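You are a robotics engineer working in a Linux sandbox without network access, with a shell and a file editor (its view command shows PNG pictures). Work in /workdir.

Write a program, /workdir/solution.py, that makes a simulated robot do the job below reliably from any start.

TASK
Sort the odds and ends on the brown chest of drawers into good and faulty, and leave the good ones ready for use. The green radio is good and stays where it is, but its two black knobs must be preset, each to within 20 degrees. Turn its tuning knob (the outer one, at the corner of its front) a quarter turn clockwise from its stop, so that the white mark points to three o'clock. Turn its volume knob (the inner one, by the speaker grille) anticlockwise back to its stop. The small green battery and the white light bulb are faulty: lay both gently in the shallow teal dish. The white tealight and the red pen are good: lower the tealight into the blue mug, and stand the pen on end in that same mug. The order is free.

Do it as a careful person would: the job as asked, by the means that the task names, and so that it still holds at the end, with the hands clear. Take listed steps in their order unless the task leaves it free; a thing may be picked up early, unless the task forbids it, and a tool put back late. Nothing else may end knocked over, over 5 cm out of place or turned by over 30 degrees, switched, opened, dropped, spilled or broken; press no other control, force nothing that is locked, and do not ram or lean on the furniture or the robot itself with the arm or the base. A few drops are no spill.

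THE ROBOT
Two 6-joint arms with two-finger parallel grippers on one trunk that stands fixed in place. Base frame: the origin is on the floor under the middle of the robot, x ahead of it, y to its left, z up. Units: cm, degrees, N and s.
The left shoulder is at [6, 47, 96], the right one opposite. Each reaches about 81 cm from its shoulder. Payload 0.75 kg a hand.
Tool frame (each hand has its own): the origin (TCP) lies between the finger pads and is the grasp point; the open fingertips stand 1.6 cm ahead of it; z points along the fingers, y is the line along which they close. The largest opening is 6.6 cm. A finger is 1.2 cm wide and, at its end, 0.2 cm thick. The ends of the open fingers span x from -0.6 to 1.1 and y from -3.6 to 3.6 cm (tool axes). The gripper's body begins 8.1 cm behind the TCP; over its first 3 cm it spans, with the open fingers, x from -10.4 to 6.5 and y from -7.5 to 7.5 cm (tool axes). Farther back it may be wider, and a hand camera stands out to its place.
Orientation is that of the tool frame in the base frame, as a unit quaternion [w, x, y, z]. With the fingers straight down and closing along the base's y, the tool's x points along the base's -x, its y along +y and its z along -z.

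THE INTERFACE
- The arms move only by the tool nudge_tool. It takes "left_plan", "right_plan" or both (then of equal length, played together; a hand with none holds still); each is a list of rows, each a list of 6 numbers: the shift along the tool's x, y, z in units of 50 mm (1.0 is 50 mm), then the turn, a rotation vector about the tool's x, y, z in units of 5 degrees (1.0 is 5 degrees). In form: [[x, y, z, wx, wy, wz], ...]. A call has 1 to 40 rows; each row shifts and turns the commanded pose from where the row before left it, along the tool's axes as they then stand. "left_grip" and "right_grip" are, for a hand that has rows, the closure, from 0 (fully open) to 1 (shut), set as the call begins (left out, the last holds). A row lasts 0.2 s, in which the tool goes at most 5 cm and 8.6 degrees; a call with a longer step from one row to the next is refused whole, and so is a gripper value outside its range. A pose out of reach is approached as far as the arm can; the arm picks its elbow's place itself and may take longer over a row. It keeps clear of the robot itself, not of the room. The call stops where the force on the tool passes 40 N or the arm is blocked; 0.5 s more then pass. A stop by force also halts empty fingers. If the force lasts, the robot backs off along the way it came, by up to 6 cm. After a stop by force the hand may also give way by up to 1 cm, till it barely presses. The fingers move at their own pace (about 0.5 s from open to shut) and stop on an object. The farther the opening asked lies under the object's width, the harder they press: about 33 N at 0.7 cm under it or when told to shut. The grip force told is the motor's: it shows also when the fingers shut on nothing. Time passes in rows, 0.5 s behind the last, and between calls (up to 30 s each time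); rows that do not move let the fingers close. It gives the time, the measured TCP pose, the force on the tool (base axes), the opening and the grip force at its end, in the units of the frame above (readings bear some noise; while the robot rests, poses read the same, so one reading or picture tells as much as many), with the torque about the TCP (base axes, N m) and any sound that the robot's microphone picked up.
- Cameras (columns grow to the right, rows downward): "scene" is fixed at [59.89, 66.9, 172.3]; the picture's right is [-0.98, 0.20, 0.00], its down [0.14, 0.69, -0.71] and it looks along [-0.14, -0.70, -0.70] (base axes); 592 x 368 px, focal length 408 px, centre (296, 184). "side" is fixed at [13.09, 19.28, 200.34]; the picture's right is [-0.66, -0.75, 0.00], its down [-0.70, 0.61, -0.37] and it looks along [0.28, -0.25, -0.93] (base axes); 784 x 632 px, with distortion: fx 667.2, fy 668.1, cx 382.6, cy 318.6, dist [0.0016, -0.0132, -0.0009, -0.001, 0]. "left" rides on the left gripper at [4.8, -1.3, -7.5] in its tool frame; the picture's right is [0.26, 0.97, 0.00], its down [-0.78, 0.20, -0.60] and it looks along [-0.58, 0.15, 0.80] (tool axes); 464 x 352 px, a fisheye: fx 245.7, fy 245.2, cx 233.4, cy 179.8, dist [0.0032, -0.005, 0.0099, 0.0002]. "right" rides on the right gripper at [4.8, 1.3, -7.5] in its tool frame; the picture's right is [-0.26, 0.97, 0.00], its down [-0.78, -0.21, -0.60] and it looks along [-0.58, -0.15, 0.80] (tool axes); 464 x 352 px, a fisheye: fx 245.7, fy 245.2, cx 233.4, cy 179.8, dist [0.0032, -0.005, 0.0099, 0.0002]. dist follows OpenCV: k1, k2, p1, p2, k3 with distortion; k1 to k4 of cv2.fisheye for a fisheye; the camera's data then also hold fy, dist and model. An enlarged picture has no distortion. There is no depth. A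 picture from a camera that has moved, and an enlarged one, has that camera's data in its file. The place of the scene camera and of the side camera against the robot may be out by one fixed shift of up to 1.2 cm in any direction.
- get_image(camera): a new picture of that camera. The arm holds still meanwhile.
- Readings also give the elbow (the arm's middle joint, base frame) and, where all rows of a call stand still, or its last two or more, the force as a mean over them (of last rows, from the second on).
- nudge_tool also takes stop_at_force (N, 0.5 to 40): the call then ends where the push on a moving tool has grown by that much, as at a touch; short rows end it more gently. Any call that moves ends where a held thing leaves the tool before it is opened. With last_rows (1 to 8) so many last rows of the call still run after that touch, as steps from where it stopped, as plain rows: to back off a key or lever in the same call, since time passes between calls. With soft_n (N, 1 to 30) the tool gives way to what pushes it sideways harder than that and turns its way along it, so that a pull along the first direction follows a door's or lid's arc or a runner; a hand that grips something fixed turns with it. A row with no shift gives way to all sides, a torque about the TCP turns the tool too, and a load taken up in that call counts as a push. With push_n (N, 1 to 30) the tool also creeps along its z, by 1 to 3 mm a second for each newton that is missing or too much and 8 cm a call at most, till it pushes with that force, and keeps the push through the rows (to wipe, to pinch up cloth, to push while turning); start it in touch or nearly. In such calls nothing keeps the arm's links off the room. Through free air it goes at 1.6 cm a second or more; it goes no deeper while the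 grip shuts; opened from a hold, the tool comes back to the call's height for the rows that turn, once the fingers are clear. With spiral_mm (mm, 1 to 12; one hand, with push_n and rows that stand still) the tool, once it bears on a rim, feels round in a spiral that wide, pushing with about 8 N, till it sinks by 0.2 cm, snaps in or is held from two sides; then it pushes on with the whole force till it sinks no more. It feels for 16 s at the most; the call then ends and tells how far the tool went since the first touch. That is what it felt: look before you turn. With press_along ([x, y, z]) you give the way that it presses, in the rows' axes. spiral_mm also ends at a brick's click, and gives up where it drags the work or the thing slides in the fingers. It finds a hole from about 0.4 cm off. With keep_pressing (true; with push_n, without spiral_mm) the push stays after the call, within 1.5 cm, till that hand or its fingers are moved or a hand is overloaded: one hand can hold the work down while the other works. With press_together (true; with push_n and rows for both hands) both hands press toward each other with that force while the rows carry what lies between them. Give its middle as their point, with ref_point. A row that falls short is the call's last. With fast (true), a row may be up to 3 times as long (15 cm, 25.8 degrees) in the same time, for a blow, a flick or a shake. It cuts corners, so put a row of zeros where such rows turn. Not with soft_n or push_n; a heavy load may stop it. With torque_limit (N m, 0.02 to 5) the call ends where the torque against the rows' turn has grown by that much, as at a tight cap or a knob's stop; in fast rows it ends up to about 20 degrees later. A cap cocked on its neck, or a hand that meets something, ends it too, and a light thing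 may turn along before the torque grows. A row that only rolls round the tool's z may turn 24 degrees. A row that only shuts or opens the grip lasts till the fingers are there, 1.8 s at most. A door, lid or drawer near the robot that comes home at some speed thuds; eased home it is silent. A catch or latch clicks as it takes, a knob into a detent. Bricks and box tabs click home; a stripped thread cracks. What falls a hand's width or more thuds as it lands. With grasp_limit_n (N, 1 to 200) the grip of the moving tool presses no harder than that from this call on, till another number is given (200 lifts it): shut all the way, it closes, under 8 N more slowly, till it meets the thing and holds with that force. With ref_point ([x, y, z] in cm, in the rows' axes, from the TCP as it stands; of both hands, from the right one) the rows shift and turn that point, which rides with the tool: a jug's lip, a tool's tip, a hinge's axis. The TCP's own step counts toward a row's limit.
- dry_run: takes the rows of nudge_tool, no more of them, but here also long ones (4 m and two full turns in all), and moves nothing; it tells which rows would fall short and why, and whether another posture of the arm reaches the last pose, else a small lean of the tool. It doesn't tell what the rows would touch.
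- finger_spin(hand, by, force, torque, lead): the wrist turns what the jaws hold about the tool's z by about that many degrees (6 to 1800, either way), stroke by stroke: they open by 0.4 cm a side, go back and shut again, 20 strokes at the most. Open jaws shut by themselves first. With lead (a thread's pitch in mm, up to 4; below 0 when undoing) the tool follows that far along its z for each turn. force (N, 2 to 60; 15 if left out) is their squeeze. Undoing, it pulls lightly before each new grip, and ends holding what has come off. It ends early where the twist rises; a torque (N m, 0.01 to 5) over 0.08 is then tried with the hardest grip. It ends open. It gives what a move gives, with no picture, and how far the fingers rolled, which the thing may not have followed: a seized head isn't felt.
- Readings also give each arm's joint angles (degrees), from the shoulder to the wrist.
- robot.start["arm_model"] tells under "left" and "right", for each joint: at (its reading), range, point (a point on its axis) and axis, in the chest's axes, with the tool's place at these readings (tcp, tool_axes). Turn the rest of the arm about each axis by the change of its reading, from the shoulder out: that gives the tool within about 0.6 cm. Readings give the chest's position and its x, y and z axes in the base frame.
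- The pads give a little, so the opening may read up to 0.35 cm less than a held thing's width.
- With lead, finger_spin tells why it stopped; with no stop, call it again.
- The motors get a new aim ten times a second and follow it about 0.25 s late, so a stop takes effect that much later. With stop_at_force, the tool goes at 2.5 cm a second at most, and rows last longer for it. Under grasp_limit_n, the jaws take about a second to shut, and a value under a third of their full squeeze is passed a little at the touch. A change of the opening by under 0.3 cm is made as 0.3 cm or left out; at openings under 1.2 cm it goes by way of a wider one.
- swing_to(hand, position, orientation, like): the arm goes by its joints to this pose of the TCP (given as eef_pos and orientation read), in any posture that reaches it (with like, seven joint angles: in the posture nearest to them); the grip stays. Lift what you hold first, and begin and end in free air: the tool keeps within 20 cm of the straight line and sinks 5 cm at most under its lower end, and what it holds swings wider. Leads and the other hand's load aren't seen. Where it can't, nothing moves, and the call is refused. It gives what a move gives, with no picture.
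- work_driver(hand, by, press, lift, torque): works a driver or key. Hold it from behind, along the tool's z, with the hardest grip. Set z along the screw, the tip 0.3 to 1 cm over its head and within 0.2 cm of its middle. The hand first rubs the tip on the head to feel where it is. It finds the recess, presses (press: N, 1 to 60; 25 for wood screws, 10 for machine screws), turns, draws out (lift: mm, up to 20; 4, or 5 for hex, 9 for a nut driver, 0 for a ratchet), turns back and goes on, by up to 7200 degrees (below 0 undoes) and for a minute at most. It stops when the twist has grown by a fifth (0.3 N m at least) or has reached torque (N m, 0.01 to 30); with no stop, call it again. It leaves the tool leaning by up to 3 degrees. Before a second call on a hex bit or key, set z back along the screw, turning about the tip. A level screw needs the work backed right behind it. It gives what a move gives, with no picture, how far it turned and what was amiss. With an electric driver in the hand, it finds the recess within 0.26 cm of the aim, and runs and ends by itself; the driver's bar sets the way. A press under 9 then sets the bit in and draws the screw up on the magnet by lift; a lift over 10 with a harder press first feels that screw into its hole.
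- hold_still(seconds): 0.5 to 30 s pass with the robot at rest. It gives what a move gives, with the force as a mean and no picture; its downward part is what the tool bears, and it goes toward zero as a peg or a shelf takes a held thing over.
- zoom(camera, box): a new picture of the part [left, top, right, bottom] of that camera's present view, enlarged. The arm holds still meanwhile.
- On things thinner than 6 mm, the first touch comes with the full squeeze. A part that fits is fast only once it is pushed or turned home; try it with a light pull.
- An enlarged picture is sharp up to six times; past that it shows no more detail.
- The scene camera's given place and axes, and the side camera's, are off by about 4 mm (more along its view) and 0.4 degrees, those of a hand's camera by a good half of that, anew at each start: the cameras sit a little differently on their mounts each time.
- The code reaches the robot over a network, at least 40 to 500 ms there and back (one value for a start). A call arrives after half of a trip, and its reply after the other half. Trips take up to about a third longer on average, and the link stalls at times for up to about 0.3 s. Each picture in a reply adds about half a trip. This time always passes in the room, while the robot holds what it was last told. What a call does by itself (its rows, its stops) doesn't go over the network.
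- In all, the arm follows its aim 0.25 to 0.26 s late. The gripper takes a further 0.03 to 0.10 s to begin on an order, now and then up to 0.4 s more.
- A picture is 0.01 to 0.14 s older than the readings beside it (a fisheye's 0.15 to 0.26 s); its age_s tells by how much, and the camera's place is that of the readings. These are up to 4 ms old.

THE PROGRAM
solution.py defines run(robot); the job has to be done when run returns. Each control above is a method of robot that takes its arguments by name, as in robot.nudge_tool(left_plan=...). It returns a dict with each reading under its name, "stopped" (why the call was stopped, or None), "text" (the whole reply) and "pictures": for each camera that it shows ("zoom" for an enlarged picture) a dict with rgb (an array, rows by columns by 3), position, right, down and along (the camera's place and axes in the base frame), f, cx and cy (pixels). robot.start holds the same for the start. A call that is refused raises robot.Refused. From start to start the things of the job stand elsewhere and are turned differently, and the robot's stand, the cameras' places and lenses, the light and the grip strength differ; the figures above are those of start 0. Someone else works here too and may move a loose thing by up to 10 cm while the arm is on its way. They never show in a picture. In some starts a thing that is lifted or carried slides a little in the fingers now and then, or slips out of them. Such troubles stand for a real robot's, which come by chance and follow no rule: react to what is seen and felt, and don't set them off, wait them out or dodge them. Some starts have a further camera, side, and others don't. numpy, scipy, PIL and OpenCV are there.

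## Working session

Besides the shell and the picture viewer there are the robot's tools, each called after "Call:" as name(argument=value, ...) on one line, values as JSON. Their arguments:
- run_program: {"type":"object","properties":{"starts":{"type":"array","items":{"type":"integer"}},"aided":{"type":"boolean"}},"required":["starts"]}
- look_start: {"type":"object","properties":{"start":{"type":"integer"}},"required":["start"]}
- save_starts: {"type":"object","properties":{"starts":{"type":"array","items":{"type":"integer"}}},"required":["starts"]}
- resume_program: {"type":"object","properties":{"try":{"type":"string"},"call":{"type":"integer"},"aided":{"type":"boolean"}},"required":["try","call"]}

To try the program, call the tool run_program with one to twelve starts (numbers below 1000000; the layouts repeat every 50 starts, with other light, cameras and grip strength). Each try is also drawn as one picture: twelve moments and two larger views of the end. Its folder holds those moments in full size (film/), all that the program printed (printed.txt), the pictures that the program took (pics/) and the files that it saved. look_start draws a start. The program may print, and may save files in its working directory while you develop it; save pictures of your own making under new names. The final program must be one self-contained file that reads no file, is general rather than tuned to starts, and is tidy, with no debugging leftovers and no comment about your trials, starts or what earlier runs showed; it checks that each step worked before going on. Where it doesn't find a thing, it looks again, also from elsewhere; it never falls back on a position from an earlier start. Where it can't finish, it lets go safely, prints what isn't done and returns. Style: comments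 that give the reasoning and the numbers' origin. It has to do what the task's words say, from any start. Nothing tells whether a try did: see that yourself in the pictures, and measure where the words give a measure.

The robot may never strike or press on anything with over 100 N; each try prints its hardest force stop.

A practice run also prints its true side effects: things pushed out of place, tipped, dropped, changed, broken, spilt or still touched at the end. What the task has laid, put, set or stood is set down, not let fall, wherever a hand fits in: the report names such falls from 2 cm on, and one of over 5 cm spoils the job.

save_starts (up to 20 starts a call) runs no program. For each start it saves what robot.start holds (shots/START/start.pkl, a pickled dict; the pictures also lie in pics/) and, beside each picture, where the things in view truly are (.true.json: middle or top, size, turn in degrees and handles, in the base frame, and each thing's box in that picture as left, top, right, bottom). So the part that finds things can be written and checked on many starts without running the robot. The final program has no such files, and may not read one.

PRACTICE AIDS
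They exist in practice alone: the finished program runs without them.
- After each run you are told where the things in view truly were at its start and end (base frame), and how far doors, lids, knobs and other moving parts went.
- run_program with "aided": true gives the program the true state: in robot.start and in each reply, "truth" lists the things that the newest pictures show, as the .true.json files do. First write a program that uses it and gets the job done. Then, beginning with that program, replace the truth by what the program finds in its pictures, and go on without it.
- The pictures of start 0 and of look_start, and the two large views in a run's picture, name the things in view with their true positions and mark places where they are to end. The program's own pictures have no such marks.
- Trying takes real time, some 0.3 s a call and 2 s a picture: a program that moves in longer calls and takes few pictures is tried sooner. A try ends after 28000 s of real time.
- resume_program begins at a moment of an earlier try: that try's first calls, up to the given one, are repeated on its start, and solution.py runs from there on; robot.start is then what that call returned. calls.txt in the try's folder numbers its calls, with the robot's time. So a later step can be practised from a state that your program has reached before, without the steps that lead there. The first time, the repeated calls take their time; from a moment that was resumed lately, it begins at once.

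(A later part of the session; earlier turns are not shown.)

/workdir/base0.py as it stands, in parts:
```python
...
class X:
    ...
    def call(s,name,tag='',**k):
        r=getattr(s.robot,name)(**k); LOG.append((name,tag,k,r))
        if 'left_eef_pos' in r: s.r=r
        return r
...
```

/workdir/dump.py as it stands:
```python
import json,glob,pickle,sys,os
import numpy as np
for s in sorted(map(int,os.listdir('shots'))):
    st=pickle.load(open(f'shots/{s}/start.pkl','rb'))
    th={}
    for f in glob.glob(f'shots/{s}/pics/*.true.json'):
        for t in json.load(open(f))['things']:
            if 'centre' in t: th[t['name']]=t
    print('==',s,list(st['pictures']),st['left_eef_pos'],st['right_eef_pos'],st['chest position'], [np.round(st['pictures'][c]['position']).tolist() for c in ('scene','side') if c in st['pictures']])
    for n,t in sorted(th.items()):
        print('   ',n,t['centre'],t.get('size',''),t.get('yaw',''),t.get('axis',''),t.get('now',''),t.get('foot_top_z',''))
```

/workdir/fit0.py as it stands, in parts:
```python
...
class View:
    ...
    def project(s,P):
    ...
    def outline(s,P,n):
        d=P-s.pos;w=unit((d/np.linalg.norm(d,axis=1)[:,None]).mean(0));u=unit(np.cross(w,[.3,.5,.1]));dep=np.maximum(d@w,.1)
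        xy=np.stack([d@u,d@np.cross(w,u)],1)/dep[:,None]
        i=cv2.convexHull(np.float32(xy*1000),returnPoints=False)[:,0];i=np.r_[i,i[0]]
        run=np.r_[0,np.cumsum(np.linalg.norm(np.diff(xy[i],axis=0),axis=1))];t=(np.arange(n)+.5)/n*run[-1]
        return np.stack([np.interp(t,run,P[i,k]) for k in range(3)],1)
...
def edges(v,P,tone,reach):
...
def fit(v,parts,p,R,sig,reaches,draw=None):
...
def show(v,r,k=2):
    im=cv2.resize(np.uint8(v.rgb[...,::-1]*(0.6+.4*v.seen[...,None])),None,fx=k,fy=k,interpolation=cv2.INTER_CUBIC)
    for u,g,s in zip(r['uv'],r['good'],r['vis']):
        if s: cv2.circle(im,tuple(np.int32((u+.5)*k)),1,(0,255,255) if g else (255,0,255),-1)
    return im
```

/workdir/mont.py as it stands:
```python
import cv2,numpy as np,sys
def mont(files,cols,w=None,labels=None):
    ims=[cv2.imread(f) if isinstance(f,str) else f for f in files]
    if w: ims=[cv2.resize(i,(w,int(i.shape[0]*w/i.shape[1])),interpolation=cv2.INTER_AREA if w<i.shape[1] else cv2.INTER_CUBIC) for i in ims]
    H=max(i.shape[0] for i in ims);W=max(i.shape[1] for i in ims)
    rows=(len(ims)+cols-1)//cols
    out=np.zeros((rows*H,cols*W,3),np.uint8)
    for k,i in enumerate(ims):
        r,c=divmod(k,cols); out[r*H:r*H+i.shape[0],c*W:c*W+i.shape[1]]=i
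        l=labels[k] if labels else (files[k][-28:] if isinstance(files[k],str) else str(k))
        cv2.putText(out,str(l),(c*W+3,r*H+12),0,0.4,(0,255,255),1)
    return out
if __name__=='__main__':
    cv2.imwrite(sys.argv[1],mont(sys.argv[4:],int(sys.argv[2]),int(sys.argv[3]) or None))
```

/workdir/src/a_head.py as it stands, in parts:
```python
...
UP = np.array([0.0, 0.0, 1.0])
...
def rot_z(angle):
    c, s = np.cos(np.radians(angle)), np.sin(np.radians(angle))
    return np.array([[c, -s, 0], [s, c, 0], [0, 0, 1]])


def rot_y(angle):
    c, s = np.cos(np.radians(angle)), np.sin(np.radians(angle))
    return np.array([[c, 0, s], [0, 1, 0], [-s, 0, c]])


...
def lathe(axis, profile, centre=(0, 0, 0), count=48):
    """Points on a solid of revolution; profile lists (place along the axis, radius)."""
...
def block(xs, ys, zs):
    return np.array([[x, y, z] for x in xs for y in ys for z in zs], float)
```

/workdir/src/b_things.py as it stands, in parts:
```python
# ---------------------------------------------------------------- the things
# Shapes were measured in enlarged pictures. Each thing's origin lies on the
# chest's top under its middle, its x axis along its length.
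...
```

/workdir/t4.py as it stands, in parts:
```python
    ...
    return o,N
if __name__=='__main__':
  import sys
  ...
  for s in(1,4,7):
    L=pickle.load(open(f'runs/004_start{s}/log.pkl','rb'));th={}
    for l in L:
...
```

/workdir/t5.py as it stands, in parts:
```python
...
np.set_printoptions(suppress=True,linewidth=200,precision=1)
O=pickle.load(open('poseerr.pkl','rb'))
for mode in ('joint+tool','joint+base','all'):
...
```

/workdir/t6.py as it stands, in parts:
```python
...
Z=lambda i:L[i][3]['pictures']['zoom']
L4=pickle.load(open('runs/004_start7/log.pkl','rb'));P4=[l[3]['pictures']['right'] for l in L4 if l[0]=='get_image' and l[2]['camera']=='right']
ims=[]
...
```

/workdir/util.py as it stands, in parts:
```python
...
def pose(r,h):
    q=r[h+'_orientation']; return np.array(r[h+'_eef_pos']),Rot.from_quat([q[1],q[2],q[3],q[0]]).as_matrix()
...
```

View /workdir/start0/pics/000_scene.png

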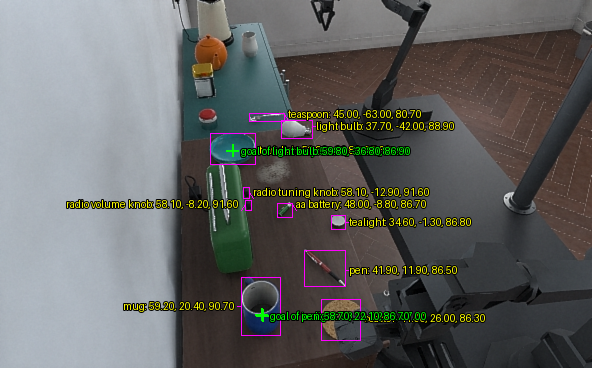

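View /workdir/start0/pics/000_side.png

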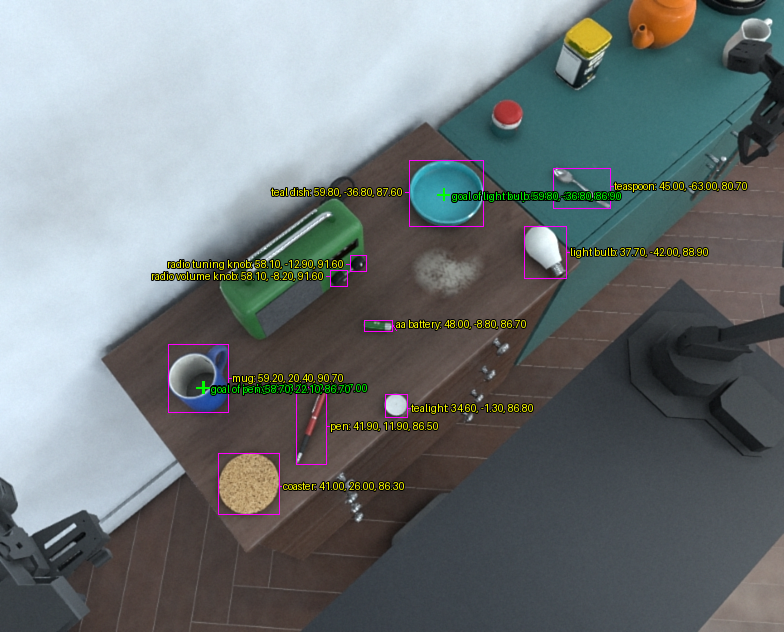

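View /workdir/v/a.png

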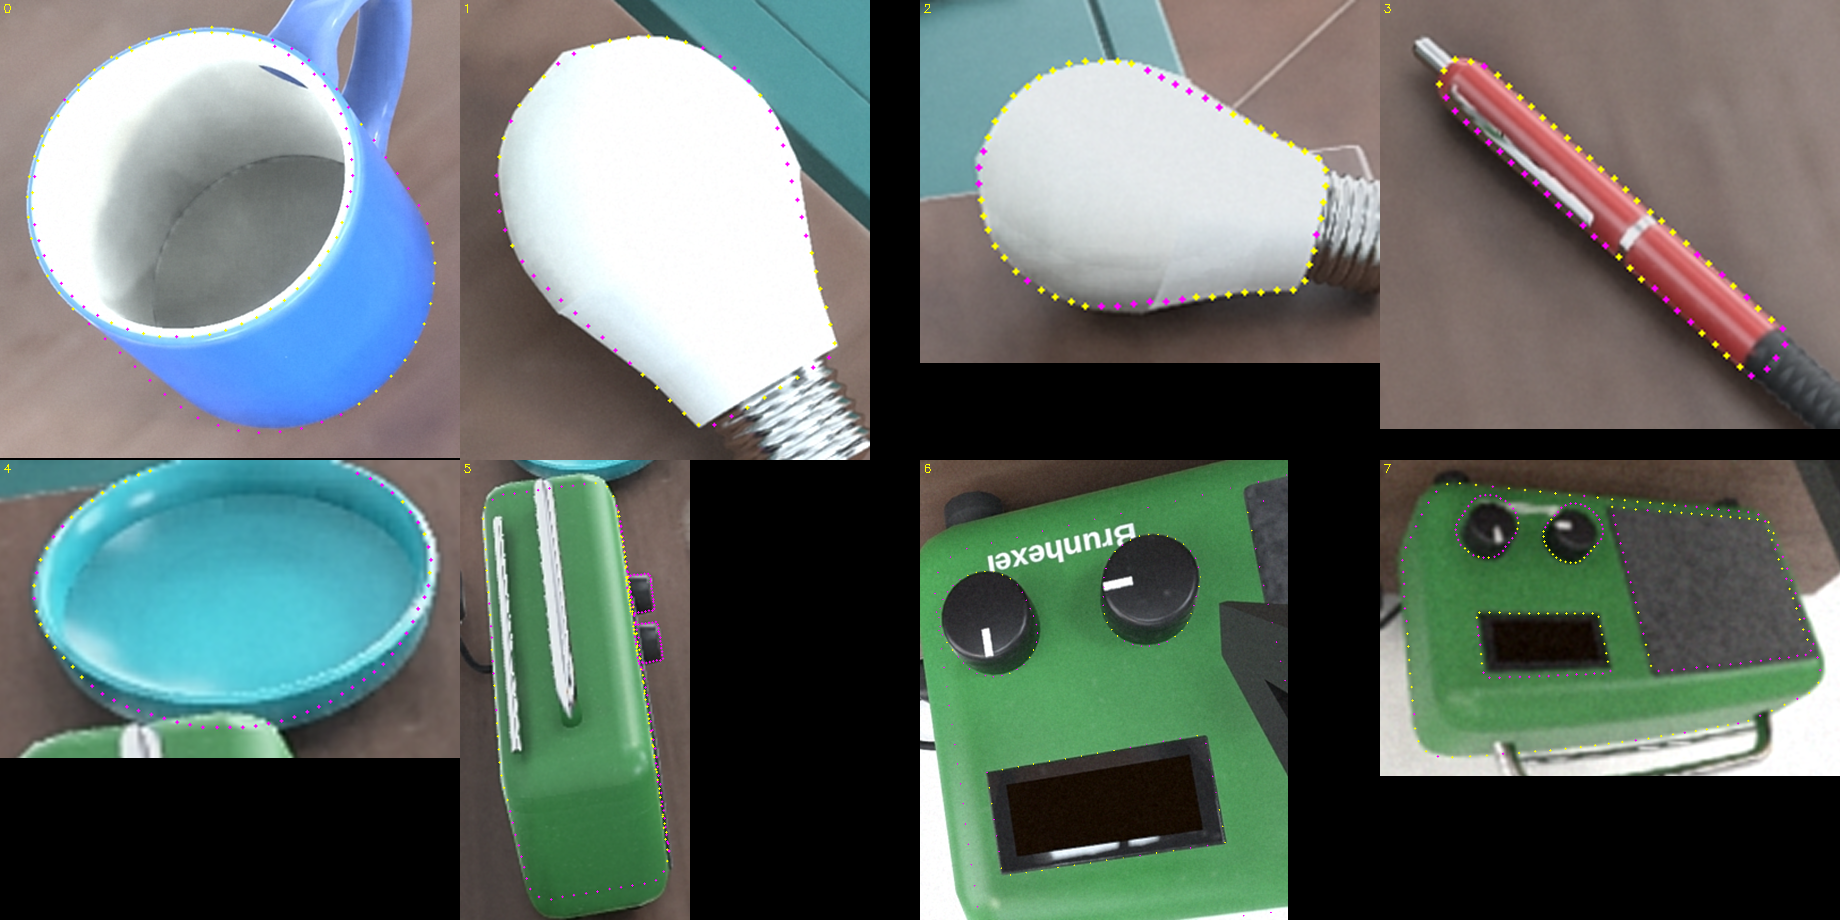

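```bash
cd /workdir && python3 dump.py | head -60; cat e3.py e2.py e2b.py; ls shots/3/pics; cat shots/3/pics/*scene*.true.json | head -c 3000
```

```text
== 0 ['scene', 'right', 'left', 'side'] [39.72, 47.05, 113.75] [23.42, -67.53, 113.41] [0.01, 0.0, 96.01] [[60.0, 67.0, 172.0], [13.0, 19.0, 200.0]]
    aa battery [48.0, -8.8, 86.7] [5.0, 1.4, 1.5] 43.0   [86.0, 87.4]
    coaster [41.0, 26.0, 86.3] [10.0, 10.0, 0.6] 0.0   [86.0, 86.6]
    light bulb [37.7, -42.0, 88.9] [10.5, 5.8, 5.8] -11.0   [86.0, 91.8]
    mug [59.2, 20.4, 90.7] [11.6, 7.8, 9.5] -72.0   [86.0, 95.5]
    pen [41.9, 11.9, 86.5] [14.2, 1.2, 1.0] 121.0   [86.0, 87.0]
    radio tuning knob [58.1, -12.9, 91.6]   [1.0, 0.0, 0.0] 0.0 
    radio volume knob [58.1, -8.2, 91.6]   [1.0, 0.0, 0.0] 90.0 
    teal dish [59.8, -36.8, 87.6] [14.4, 14.0, 3.1] -151.0   [86.0, 89.1]
    tealight [34.6, -1.3, 86.8] [3.8, 3.8, 1.7] -85.0   [86.0, 87.7]
    teaspoon [45.0, -63.0, 80.7] [14.0, 2.9, 1.4] 10.0   [80.0, 81.4]
== 1 ['scene', 'right', 'left', 'side'] [26.05, 12.92, 116.61] [27.97, -7.88, 114.05] [-0.0, -0.01, 96.0] [[60.0, 67.0, 194.0], [56.0, -5.0, 217.0]]
    aa battery [41.3, 0.9, 86.7] [5.0, 1.4, 1.5] 63.0   [86.0, 87.4]
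    coaster [36.0, 41.0, 86.3] [10.0, 10.0, 0.6] 0.0   [86.0, 86.6]
    light bulb [32.6, -17.4, 88.9] [10.5, 5.8, 5.8] 148.0   [86.0, 91.8]
    mug [40.0, 26.5, 90.7] [11.6, 7.8, 9.5] -16.0   [86.0, 95.5]
    pen [35.6, 12.1, 86.5] [14.2, 1.2, 1.0] 136.0   [86.0, 87.0]
    radio [58.2, 12.0, 95.6] [26.0, 8.6, 19.2] -90.0   [86.0, 105.2]
    radio tuning knob [53.1, 2.1, 91.6]   [1.0, 0.0, 0.0] 0.0 
    radio volume knob [53.1, 6.8, 91.6]   [1.0, 0.0, 0.0] 90.0 
    teal dish [50.7, -22.4, 87.6] [14.4, 14.0, 3.1] -97.0   [86.0, 89.1]
    tealight [34.1, 0.6, 86.8] [3.8, 3.8, 1.7] -9.0   [86.0, 87.7]
== 2 ['scene', 'right', 'left', 'side'] [25.99, 12.9, 114.16] [27.43, -63.26, 113.18] [-0.01, 0.01, 96.03] [[13.0, -74.0, 182.0], [62.0, -19.0, 205.0]]
    aa battery [38.3, 0.5, 86.7] [5.0, 1.4, 1.5] -168.0   [86.0, 87.4]
    coaster [41.0, 36.0, 86.3] [10.0, 10.0, 0.6] 0.0   [86.0, 86.6]
    light bulb [37.5, -20.4, 88.9] [10.5, 5.8, 5.8] 169.0   [86.0, 91.8]
    mug [64.9, 30.3, 90.7] [11.6, 7.8, 9.5] -37.0   [86.0, 95.5]
    pen [44.3, 23.6, 86.5] [14.2, 1.2, 1.0] 166.0   [86.0, 87.0]
    radio [63.2, 7.0, 95.6] [26.0, 8.6, 19.2] -90.0   [86.0, 105.2]
    radio tuning knob [58.1, -2.9, 91.6]   [1.0, 0.0, 0.0] 0.0 
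    radio volume knob [58.1, 1.8, 91.6]   [1.0, 0.0, 0.0] 90.0 
    teal dish [61.2, -26.4, 87.6] [14.4, 14.0, 3.1] 70.0   [86.0, 89.1]
    tealight [40.2, 15.2, 86.8] [3.8, 3.8, 1.7] -44.0   [86.0, 87.7]
    teaspoon [45.0, -53.0, 80.7] [14.0, 2.9, 1.4] 10.0   [80.0, 81.4]
== 3 ['scene', 'right', 'left', 'side'] [27.57, 9.04, 114.08] [25.75, -13.33, 114.15] [0.0, -0.01, 95.99] [[40.0, 44.0, 167.0], [43.0, -17.0, 186.0]]
    aa battery [40.8, -11.0, 86.7] [5.0, 1.4, 1.5] 136.0   [86.0, 87.4]
    coaster [36.0, 31.0, 86.3] [10.0, 10.0, 0.6] 0.0   [86.0, 86.6]
    light bulb [36.8, -35.2, 88.9] [10.5, 5.8, 5.8] 96.0   [86.0, 91.8]
    mug [46.7, 17.3, 90.7] [11.6, 7.8, 9.5] -83.0   [86.0, 95.5]
    pen [37.2, 10.2, 86.5] [14.2, 1.2, 1.0] -111.0   [86.0, 87.0]
    radio [58.2, 2.0, 95.6] [26.0, 8.6, 19.2] -90.0   [86.0, 105.2]
    radio tuning knob [53.1, -7.9, 91.6]   [1.0, 0.0, 0.0] 0.0 
    radio volume knob [53.1, -3.2, 91.6]   [1.0, 0.0, 0.0] 90.0 
    teal dish [59.1, -26.4, 87.6] [14.4, 14.0, 3.1] -15.0   [86.0, 89.1]
    tealight [39.2, -2.7, 86.8] [3.8, 3.8, 1.7] 77.0   [86.0, 87.7]
== 4 ['scene', 'right', 'left', 'side'] [28.22, 6.85, 114.05] [26.13, -12.52, 114.11] [-0.01, -0.01, 95.99] [[54.0, 85.0, 181.0], [55.0, -36.0, 182.0]]
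    aa battery [53.7, -12.2, 86.7] [5.0, 1.4, 1.5] -144.0   [86.0, 87.4]
    coaster [41.0, 31.0, 86.3] [10.0, 10.0, 0.6] 0.0   [86.0, 86.6]
    light bulb [39.9, -32.5, 88.9] [10.5, 5.8, 5.8] 163.0   [86.0, 91.8]
    mug [58.0, 20.9, 90.7] [11.6, 7.8, 9.5] -176.0   [86.0, 95.5]
    pen [44.9, 16.9, 86.5] [14.2, 1.2, 1.0] 41.0   [86.0, 87.0]
    radio [63.2, 2.0, 95.6] [26.0, 8.6, 19.2] -90.0   [86.0, 105.2]
    radio tuning knob [58.1, -7.9, 91.6]   [1.0, 0.0, 0.0] 0.0 
    radio volume knob [58.1, -3.2, 91.6]   [1.0, 0.0, 0.0] 90.0 
    teal dish [60.0, -28.6, 87.6] [14.4, 14.0, 3.1] 104.0   [86.0, 89.1]
    tealight [39.6, -10.1, 86.8] [3.8, 3.8, 1.7] -148.0   [86.0, 87.7]
== 5 ['scene', 'right', 'left', 'side'] [27.62, 8.96, 114.13] [26.5, -11.75, 114.17] [-0.02, 0.0, 96.01] [[27.0, 45.0, 172.0], [51.0, -13.0, 188.0]]
    aa battery [45.3, -10.7, 86.7] [5.0, 1.4, 1.5] -39.0   [86.0, 87.4]
    coaster [36.0, 31.0, 86.3] [10.0, 10.0, 0.6] 0.0   [86.0, 86.6]
    light bulb [36.1, -35.0, 88.9] [10.5, 5.8, 5.8] 83.0   [86.0, 91.8]
def main(x):
    rng=np.random.default_rng(int(abs(x.at('left')[0])*100))
    x.pic('scene')
    for h,sg in(('left',1),('right',-1)):
        x.go(h,[28,sg*47,114],DOWN,'park')
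    x.pic('side');x.pic('scene')
    for h,sg in(('left',1),('right',-1)):
        k=Kin(h);n=0
        while n<14:
            p=np.array([rng.uniform(32,46),sg*rng.uniform(-5,36),rng.uniform(102,109)])
            az=np.degrees(np.arctan2(p[1]-47*sg,p[0]-6))
            R=aim(az+rng.uniform(-30,30),rng.uniform(0,25),az+rng.uniform(-50,50))
            if n>10: R=aim(rng.uniform(-10,10),rng.uniform(45,60),rng.uniform(-20,20));p[2]=104;p[1]=sg*rng.uniform(0,12)
            q=k.ik(p,R)
            if q is None or q[2]<42 or q[4]>118: continue
            n+=1
            x.go(h,p,R,'big'); x.pic(h)
            q=q+rng.choice([-1,1],6)*[1,3.5,3,2,2,2]
            x.go(h,*k.fk(q),'small')
            if n%5==0: x.call('hold_still',seconds=4);x.show(h,'held')
        x.go(h,[28,sg*47,114],DOWN,'park')
def main(x):
    h='left'
    def tr(n,key='centre'):
        r=x.pic('side'); x.pic(h)
        return np.array([t[key] for t in r['truth'] if t['name']==n and key in t][0])
    def to(P,R,tag,n=2):
        x.go(h,P,R,tag)
        for i in range(n):
            e=P-x.at(h)
            if np.linalg.norm(e)>.15: x.go(h,x.cmd[h][0]+e,R,'fix')
    x.go('right',[28,-47,114],DOWN)
    T=np.array(x.truth['tealight']['centre'])
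    R=aim(-60,25,-60)
    x.go(h,T+[-3,5,15],R,'over')
    x.go(h,T+[0,0,5],R,'low')
    T=tr('tealight')
    x.go(h,T+[0,0,4],R,'low')
    T=tr('tealight')
    to(T+[0,0,-.1]-1.3*R[:,2],R,'at');x.pic(h)
    x.go(h,x.cmd[h][0],R,'grip',grip=1,grasp_limit_n=20); x.pic(h)
    x.go(h,T+[-3,4,15],R,'lift'); x.pic(h)
    R=aim(-26,18,-26)
    x.go(h,[48,26,103],R,'near mug')
    M=tr('mug','top')
    x.go(h,np.r_[M[:2],99]-1.3*R[:,2],R,'over mug'); x.pic(h); x.zoomat('scene',[M[0],M[1],97],45)
    for i in range(10):
        x.go(h,x.cmd[h][0]+[0,0,-.5],R,'step')
        if i%3==0:x.pic(h)
    x.pic(h); x.zoomat('scene',[M[0],M[1],97],45)
    x.go(h,x.cmd[h][0],R,'open',grip=0.36); x.pic(h);print(x.r['text'])
    x.go(h,x.cmd[h][0]+[-2,1,10],R,'up'); x.pic(h)
    x.go(h,[40,35,112],R,'away'); x.zoomat('side',[M[0],M[1],92],50)
def main(x):
    h='left'
    R=aim(-26,18,-26)
    M=np.array([59.8,21,0]);
    x.call('swing_to',hand=h,position=[48,26,103],orientation=[float(a) for a in Rot.from_matrix(R).as_quat(scalar_first=True)]);x.cmd[h]=(np.array([48,26,103.]),R);x.show(h,'swing')
    x.go(h,np.r_[M[:2],99]-1.3*R[:,2],R,'over mug'); x.pic(h); x.pic('scene')
    for i in range(10):
        x.go(h,x.cmd[h][0]+[0,0,-.5],R,'step')
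        if i%3==0:x.pic(h)
    x.pic(h); x.pic('scene')
    x.go(h,x.cmd[h][0],R,'open',grip=0.36); x.pic(h);print(x.r['text'])
    x.go(h,x.cmd[h][0]+[-2,1,10],R,'up'); x.pic(h)
    x.go(h,[40,35,112],R,'away'); x.pic('side')
000_left.json
000_left.png
000_left.true.json
000_right.json
000_right.png
000_right.true.json
000_scene.json
000_scene.png
000_scene.true.json
000_side.json
000_side.png
000_side.true.json
{"time_s": 0.0, "things": [{"name": "radio tuning knob", "centre": [53.1, -7.9, 91.6], "handles": [[52.9, -7.9, 91.6]], "moves": "turns", "axis": [1.0, 0.0, 0.0], "pivot": [53.9, -7.9, 91.6], "now": 0.0, "shut_open": [0.0, 270.0], "box": [236, 202, 244, 214]}, {"name": "radio volume knob", "centre": [53.1, -3.2, 91.6], "handles": [[52.9, -3.2, 91.6]], "moves": "turns", "axis": [1.0, 0.0, 0.0], "pivot": [53.9, -3.2, 91.6], "now": 90.0, "shut_open": [0.0, 270.0], "box": [235, 218, 243, 230]}, {"name": "aa battery", "centre": [40.8, -11.0, 86.7], "size": [5.0, 1.4, 1.5], "yaw": 136.0, "tilt": 0, "foot_top_z": [86.0, 87.4], "box": [281, 200, 298, 214]}, {"name": "teal dish", "centre": [59.1, -26.4, 87.6], "size": [14.4, 14.0, 3.1], "yaw": -15.0, "tilt": 0, "foot_top_z": [86.0, 89.1], "box": [199, 142, 249, 181]}, {"name": "light bulb", "centre": [36.8, -35.2, 88.9], "size": [10.5, 5.8, 5.8], "yaw": 96.0, "tilt": 0, "foot_top_z": [86.0, 91.8], "box": [292, 127, 311, 151]}, {"name": "tealight", "centre": [39.2, -2.7, 86.8], "size": [3.8, 3.8, 1.7], "yaw": 77.0, "tilt": 0, "foot_top_z": [86.0, 87.7], "box": [288, 226, 303, 242]}, {"name": "mug", "centre": [46.7, 17.3, 90.7], "size": [11.6, 7.8, 9.5], "yaw": -83.0, "tilt": 0, "foot_top_z": [86.0, 95.5], "handles": [[47.4, 12.0, 91.5]], "box": [242, 279, 283, 341]}, {"name": "pen", "centre": [37.2, 10.2, 86.5], "size": [14.2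, 1.2, 1.0], "yaw": -111.0, "tilt": 0, "foot_top_z": [86.0, 87.0], "box": [295, 256, 315, 311]}, {"name": "mug", "top": [46.5, 19.1, 86.7], "size": [5.1, 5.1], "yaw": -83.0}, {"name": "coaster", "centre": [36.0, 31.0, 86.3], "size": [10.0, 10.0, 0.6], "yaw": 0.0, "tilt": 0, "foot_top_z": [86.0, 86.6], "box": [296, 355, 337, 368]}, {"name": "radio", "centre": [58.2, 2.0, 95.6], "size": [26.0, 8.6, 19.2], "yaw": -90.0, "tilt": 0, "foot_top_z": [86.0, 105.2], "handles": [[58.2, 2.0, 104.4]], "box": [181, 177, 238, 302]}]}Traceback (most recent call last):
  File "/workdir/dump.py", line 11, in <module>
    print('   ',n,t['centre'],t.get('size',''),t.get('yaw',''),t.get('axis',''),t.get('now',''),t.get('foot_top_z',''))
    ~~~~~^^^^^^^^^^^^^^^^^^^^^^^^^^^^^^^^^^^^^^^^^^^^^^^^^^^^^^^^^^^^^^^^^^^^^^^^^^^^^^^^^^^^^^^^^^^^^^^^^^^^^^^^^^^^^^
BrokenPipeError: [Errno 32] Broken pipe
```

```bash
cd /workdir && cat > tune.py <<'EOF'
from util import pose,mont,pickle
exec(open('fit0.py').read())
def rot(v): return cv2.Rodrigues(np.radians(np.asarray(v,float)))[0]
def rotvec(m): return np.degrees(cv2.Rodrigues(m)[0][:,0])
np.set_printoptions(suppress=True,linewidth=200,precision=2)
def tone(s,n):
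    if n not in s.maps:
        r,g,b=cv2.split(cv2.GaussianBlur(s.rgb,(0,0),.6))
        s.maps[n]={'white':lambda:np.minimum(np.minimum(r,g),b)*.6,'green':lambda:g-np.maximum(r,b),'black':lambda:np.maximum(r,b)-g,'teal':lambda:((g+b)/2-r)*.6,'blue':lambda:(b-r)*.6,'red':lambda:(r-g)*.7,'cork':lambda:r*.6}[n]()
    return s.maps[n]
View.tone=tone
def rounded_block(xs, ys, zs, radius):
    ball = lathe(UP, [(radius * np.sin(a), radius * np.cos(a)) for a in np.linspace(-1.57, 1.57, 7)], count=12)
    inner = block(*[(low + radius, high - radius) for low, high in (xs, ys, zs)])
    return (inner[:, None] + ball).reshape(-1, 3)
D=dict(rx0=0,rx1=8.6,ry0=-12.8,ry1=12.8,rz0=1.6,rz1=15.2,rr=1.2,kr=1.25,kl=1.6,d0=-10.75,d1=-4.35,d2=9.8,d3=12.9,g0=-1.7,g1=10.8,g2=3.3,g3=13.0,
 m0=3.0,m1=3.5,m2=3.75,m3=3.9,mw=3.72,mh=9.5,di0=6.0,di1=6.9,di2=7.1,co=5,bc=2.35,bn=-5.1,bnr=1.6,bg=2.9,bs=-1.1,bsr=2.85,bt=3.0,tilt=13,tr=1.9,th=1.5,ba=1.95,bar=.7,p0=-6.2,p1=1.7,pr=.5,pz=.5)
def looks(d):
    g=type('G',(),d)
    return {
    'radio':[(rounded_block((g.rx0,g.rx1),(g.ry0,g.ry1),(g.rz0,g.rz1),g.rr),'green',90)]+[(lathe([-1,0,0],[(0,g.kr),(g.kl,g.kr)],(0,y,5.6)),'black',36) for y in(-9.9,-5.2)]+[(block((-.1,),(g.d0,g.d1),(g.d2,g.d3)),'black',40),(block((-.1,),(g.g0,g.g1),(g.g2,g.g3)),'black',60)],
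    'mug':[(lathe(UP,[(0,g.m0),(1,g.m1),(4,g.m2),(g.mh-.2,g.m3)]),'blue',60),(lathe(UP,[(g.mh,g.mw)]),'white',60)],
    'dish':[(lathe(UP,[(0,g.di0),(1,g.di1),(2.9,g.di2)]),'teal',80)],
    'coaster':[(lathe(UP,[(0,g.co),(.6,g.co)]),'cork',50)],
    'bulb':[(lathe(rot_y(-g.tilt)[:,0],[(g.bn,g.bnr),(g.bs,g.bsr),(g.bt,0)]+[(g.bg*np.sin(a),g.bg*np.cos(a)) for a in np.linspace(-.2,1.3,10)],(g.bc,0,2.9)),'white',60)],
    'tealight':[(lathe(UP,[(g.th,g.tr)]),'white',40)],
    'pen':[(lathe([1,0,0],[(g.p0,g.pr*.7),(g.p0+.5,g.pr),(g.p1,g.pr)],UP*g.pz),'red',60)],
    }
def things(th):
    o={}
    for n,t in th.items():
        c=np.array(t.get('centre',t.get('top')));b=np.r_[c[:2],86];Y=rot_z(t.get('yaw',0))
        k={'tealight':'tealight','coaster':'coaster','teal dish':'dish','mugtop':'mug','pen':'pen','light bulb':'bulb'}.get(n)
        if k:o[k]=(b,Y)
        if 'tuning' in n:o['radio']=(np.array(t['pivot'])-[0,-9.9,5.6],np.eye(3))
    return o
if __name__=='__main__':
  O=pickle.load(open('poseerr.pkl','rb'));V=[]
  for s in(1,4,7):
    L=pickle.load(open(f'runs/004_start{s}/log.pkl','rb'));th={}
    for l in L:
        for t in l[3].get('truth',[]): th[t['name']+('top' if 'top' in t else '')]=t
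    T=things(th)
    for h in('left','right'):
        i=0
        for n,tag,a,r in L:
            if 'left_eef_pos' in r:last=r
            if n=='get_image' and a['camera']==h:
                p,R=pose(last,h);v=View(r['pictures'][h],(p,R,6.6));e=O[s,h][i];i+=1
                B=rot(-e[4]);V.append([v,T,p,p-B@e[3],B])
  def parts(Lk,T,p): return [(pts@Y.T+b-p,t,c) for n,(b,Y) in T.items() for pts,t,c in Lk[n]]
  keys=list(D);x=np.array([D[k] for k in keys],float);x0=x.copy();sig=np.array([3 if k=='tilt' else .5 for k in keys])
  def owner(k): return 'radio' if k[0] in'rkg' or k in('d0','d1','d2','d3') else 'mug' if k[0]=='m' else 'dish' if k[:2]=='di' else 'coaster' if k=='co' else 'tealight' if k in('tr','th') else 'pen' if k[0]=='p' else None if k in('ba','bar') else 'bulb'
  for it in range(5):
    Lk=looks(dict(zip(keys,x)));Ld=[looks(dict(zip(keys,x+.02*np.eye(len(x))[j]))) for j in range(len(x))]
    A=np.diag(sig**-2);b=(x0-x)/sig**2;stat={}
    for e in V:
        v,T,p,a,B=e;reach=[6,4,3,2] if it<2 else [3,2]
        a,B,inf=fit(v,parts(Lk,T,p),a,B,[1,1,1,4,4,4],reach);e[3:]=a,B
        Js=[];Es=[];Ws=[];Jp=[]
        for n,(bb,Y) in T.items():
            for ip,(pts,t,c) in enumerate(Lk[n]):
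                tf=lambda q:(q@Y.T+bb-p)@B.T+a
                P=v.outline(tf(pts),c);tg,N,w,vis=edges(v,P,t,[7,5,3,2.5,2][it])
                if vis.sum()<8:continue
                uv=v.project(P);er=((tg-uv)*N).sum(1);w=w/(1+(er/[3,2,1.2,1,.8][it])**2)**2
                J=np.zeros((c,len(x)))
                for j,k in enumerate(keys):
                    if owner(k)==n and not np.array_equal(Ld[j][n][ip][0],pts):
                        u2=v.project(v.outline(tf(Ld[j][n][ip][0]),c*8));m=np.linalg.norm(u2[None]-uv[:,None],axis=2).argmin(1)
                        u1=v.project(v.outline(tf(pts),c*8));m1=np.linalg.norm(u1[None]-uv[:,None],axis=2).argmin(1)
                        J[:,j]=np.clip(((u2[m]-u1[m1])*N).sum(1)/.02,-60,60)
                G=np.stack([((v.project(P+d*.01)-uv)*N).sum(1)/.01 for d in np.eye(3)],1)
                Jp.append(np.hstack([G,np.radians(np.cross(P-a,G))]));Js.append(J);Es.append(er);Ws.append(w)
                st=stat.setdefault((n,ip),[0,0]);st[0]+=((w>.1)&(abs(er)<1.3)).sum();st[1]+=vis.sum()
        if not Js:continue
        J,er,w,Q=map(np.concatenate,(Js,Es,Ws,Jp));Hq=np.linalg.inv(Q.T@(Q*w[:,None])+np.eye(6)*.1);C=J.T@(Q*w[:,None])
        A+=J.T@(J*w[:,None])-C@Hq@C.T;b+=J.T@(w*er)-C@Hq@(Q.T@(w*er))
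    x=x+np.linalg.solve(A,b)
    print({k:round(float(a/b),2) for k,(a,b) in stat.items()})
    print({k:round(float(a),2) for k,a in zip(keys,x)},flush=True)
  Lk=looks(dict(zip(keys,x)));ims=[]
  for v,T,p,a,B in V[::9][:9]:
      a,B,inf=fit(v,parts(Lk,T,p),a,B,[1,1,1,4,4,4],[2]);ims.append(show(v,inf,2))
  cv2.imwrite('v/a.png',mont(ims,3,660))
EOF
time python3 tune.py
```

```text
{('radio', 0): 0.67, ('radio', 4): 0.27, ('pen', 0): 0.8, ('mug', 0): 0.46, ('mug', 1): 0.62, ('radio', 1): 0.75, ('radio', 2): 0.8, ('radio', 3): 0.85, ('dish', 0): 0.7, ('coaster', 0): 0.8, ('bulb', 0): 0.82, ('tealight', 0): 0.95}
{'rx0': -0.03, 'rx1': 8.54, 'ry0': -12.85, 'ry1': 12.79, 'rz0': 1.34, 'rz1': 15.29, 'rr': 1.48, 'kr': 1.27, 'kl': 1.5, 'd0': -10.85, 'd1': -4.3, 'd2': 9.9, 'd3': 13.0, 'g0': -1.86, 'g1': 11.0, 'g2': 3.1, 'g3': 13.2, 'm0': 3.22, 'm1': 3.72, 'm2': 3.78, 'm3': 4.02, 'mw': 3.8, 'mh': 9.54, 'di0': 5.63, 'di1': 6.74, 'di2': 7.21, 'co': 4.96, 'bc': 2.35, 'bn': -5.11, 'bnr': 1.54, 'bg': 2.88, 'bs': -1.09, 'bsr': 2.91, 'bt': 3.02, 'tilt': 13.06, 'tr': 1.88, 'th': 1.47, 'ba': 1.95, 'bar': 0.7, 'p0': -6.14, 'p1': 1.78, 'pr': 0.48, 'pz': 0.5}
{('radio', 0): 0.8, ('radio', 4): 0.53, ('pen', 0): 0.82, ('mug', 0): 0.58, ('mug', 1): 0.66, ('radio', 1): 0.77, ('radio', 2): 0.8, ('radio', 3): 0.91, ('dish', 0): 0.83, ('coaster', 0): 0.83, ('bulb', 0): 0.84, ('tealight', 0): 0.93}
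{'rx0': -0.06, 'rx1': 8.51, 'ry0': -12.87, 'ry1': 12.79, 'rz0': 1.26, 'rz1': 15.33, 'rr': 1.59, 'kr': 1.28, 'kl': 1.46, 'd0': -10.87, 'd1': -4.28, 'd2': 9.92, 'd3': 13.03, 'g0': -1.93, 'g1': 11.06, 'g2': 3.03, 'g3': 13.3, 'm0': 3.32, 'm1': 3.75, 'm2': 3.68, 'm3': 4.04, 'mw': 3.83, 'mh': 9.55, 'di0': 5.45, 'di1': 6.67, 'di2': 7.23, 'co': 4.95, 'bc': 2.34, 'bn': -5.13, 'bnr': 1.52, 'bg': 2.89, 'bs': -1.11, 'bsr': 2.92, 'bt': 3.0, 'tilt': 13.11, 'tr': 1.88, 'th': 1.49, 'ba': 1.95, 'bar': 0.7, 'p0': -6.14, 'p1': 1.8, 'pr': 0.48, 'pz': 0.51}
{('radio', 0): 0.73, ('radio', 4): 0.53, ('pen', 0): 0.7, ('mug', 0): 0.5, ('mug', 1): 0.62, ('radio', 1): 0.67, ('radio', 2): 0.71, ('radio', 3): 0.83, ('dish', 0): 0.78, ('coaster', 0): 0.75, ('bulb', 0): 0.78, ('tealight', 0): 0.88}
{'rx0': -0.07, 'rx1': 8.49, 'ry0': -12.89, 'ry1': 12.8, 'rz0': 1.23, 'rz1': 15.36, 'rr': 1.65, 'kr': 1.28, 'kl': 1.45, 'd0': -10.88, 'd1': -4.28, 'd2': 9.93, 'd3': 13.04, 'g0': -1.95, 'g1': 11.08, 'g2': 3.01, 'g3': 13.34, 'm0': 3.33, 'm1': 3.75, 'm2': 3.65, 'm3': 4.05, 'mw': 3.83, 'mh': 9.55, 'di0': 5.37, 'di1': 6.66, 'di2': 7.23, 'co': 4.95, 'bc': 2.33, 'bn': -5.13, 'bnr': 1.51, 'bg': 2.89, 'bs': -1.13, 'bsr': 2.92, 'bt': 3.02, 'tilt': 13.14, 'tr': 1.88, 'th': 1.51, 'ba': 1.95, 'bar': 0.7, 'p0': -6.13, 'p1': 1.81, 'pr': 0.49, 'pz': 0.52}
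{('radio', 0): 0.67, ('radio', 4): 0.5, ('pen', 0): 0.63, ('mug', 0): 0.45, ('mug', 1): 0.6, ('radio', 1): 0.61, ('radio', 2): 0.66, ('radio', 3): 0.78, ('dish', 0): 0.72, ('coaster', 0): 0.68, ('bulb', 0): 0.74, ('tealight', 0): 0.86}
{'rx0': -0.09, 'rx1': 8.49, 'ry0': -12.9, 'ry1': 12.81, 'rz0': 1.21, 'rz1': 15.37, 'rr': 1.69, 'kr': 1.28, 'kl': 1.44, 'd0': -10.88, 'd1': -4.28, 'd2': 9.94, 'd3': 13.04, 'g0': -1.96, 'g1': 11.09, 'g2': 3.0, 'g3': 13.38, 'm0': 3.34, 'm1': 3.75, 'm2': 3.63, 'm3': 4.06, 'mw': 3.83, 'mh': 9.55, 'di0': 5.31, 'di1': 6.65, 'di2': 7.23, 'co': 4.96, 'bc': 2.32, 'bn': -5.14, 'bnr': 1.5, 'bg': 2.9, 'bs': -1.15, 'bsr': 2.92, 'bt': 3.02, 'tilt': 13.17, 'tr': 1.88, 'th': 1.52, 'ba': 1.95, 'bar': 0.7, 'p0': -6.13, 'p1': 1.84, 'pr': 0.49, 'pz': 0.53}
{('radio', 0): 0.58, ('radio', 4): 0.47, ('pen', 0): 0.55, ('mug', 0): 0.37, ('mug', 1): 0.54, ('radio', 1): 0.53, ('radio', 2): 0.57, ('radio', 3): 0.72, ('dish', 0): 0.67, ('coaster', 0): 0.6, ('bulb', 0): 0.67, ('tealight', 0): 0.82}
{'rx0': -0.1, 'rx1': 8.49, 'ry0': -12.9, 'ry1': 12.81, 'rz0': 1.21, 'rz1': 15.37, 'rr': 1.71, 'kr': 1.28, 'kl': 1.44, 'd0': -10.88, 'd1': -4.28, 'd2': 9.94, 'd3': 13.05, 'g0': -1.97, 'g1': 11.09, 'g2': 3.0, 'g3': 13.39, 'm0': 3.34, 'm1': 3.75, 'm2': 3.63, 'm3': 4.06, 'mw': 3.83, 'mh': 9.55, 'di0': 5.27, 'di1': 6.65, 'di2': 7.23, 'co': 4.96, 'bc': 2.32, 'bn': -5.13, 'bnr': 1.5, 'bg': 2.9, 'bs': -1.16, 'bsr': 2.92, 'bt': 3.02, 'tilt': 13.19, 'tr': 1.88, 'th': 1.53, 'ba': 1.95, 'bar': 0.7, 'p0': -6.13, 'p1': 1.84, 'pr': 0.49, 'pz': 0.54}
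real	0m59.919s
user	0m57.810s
sys	0m1.498s
```

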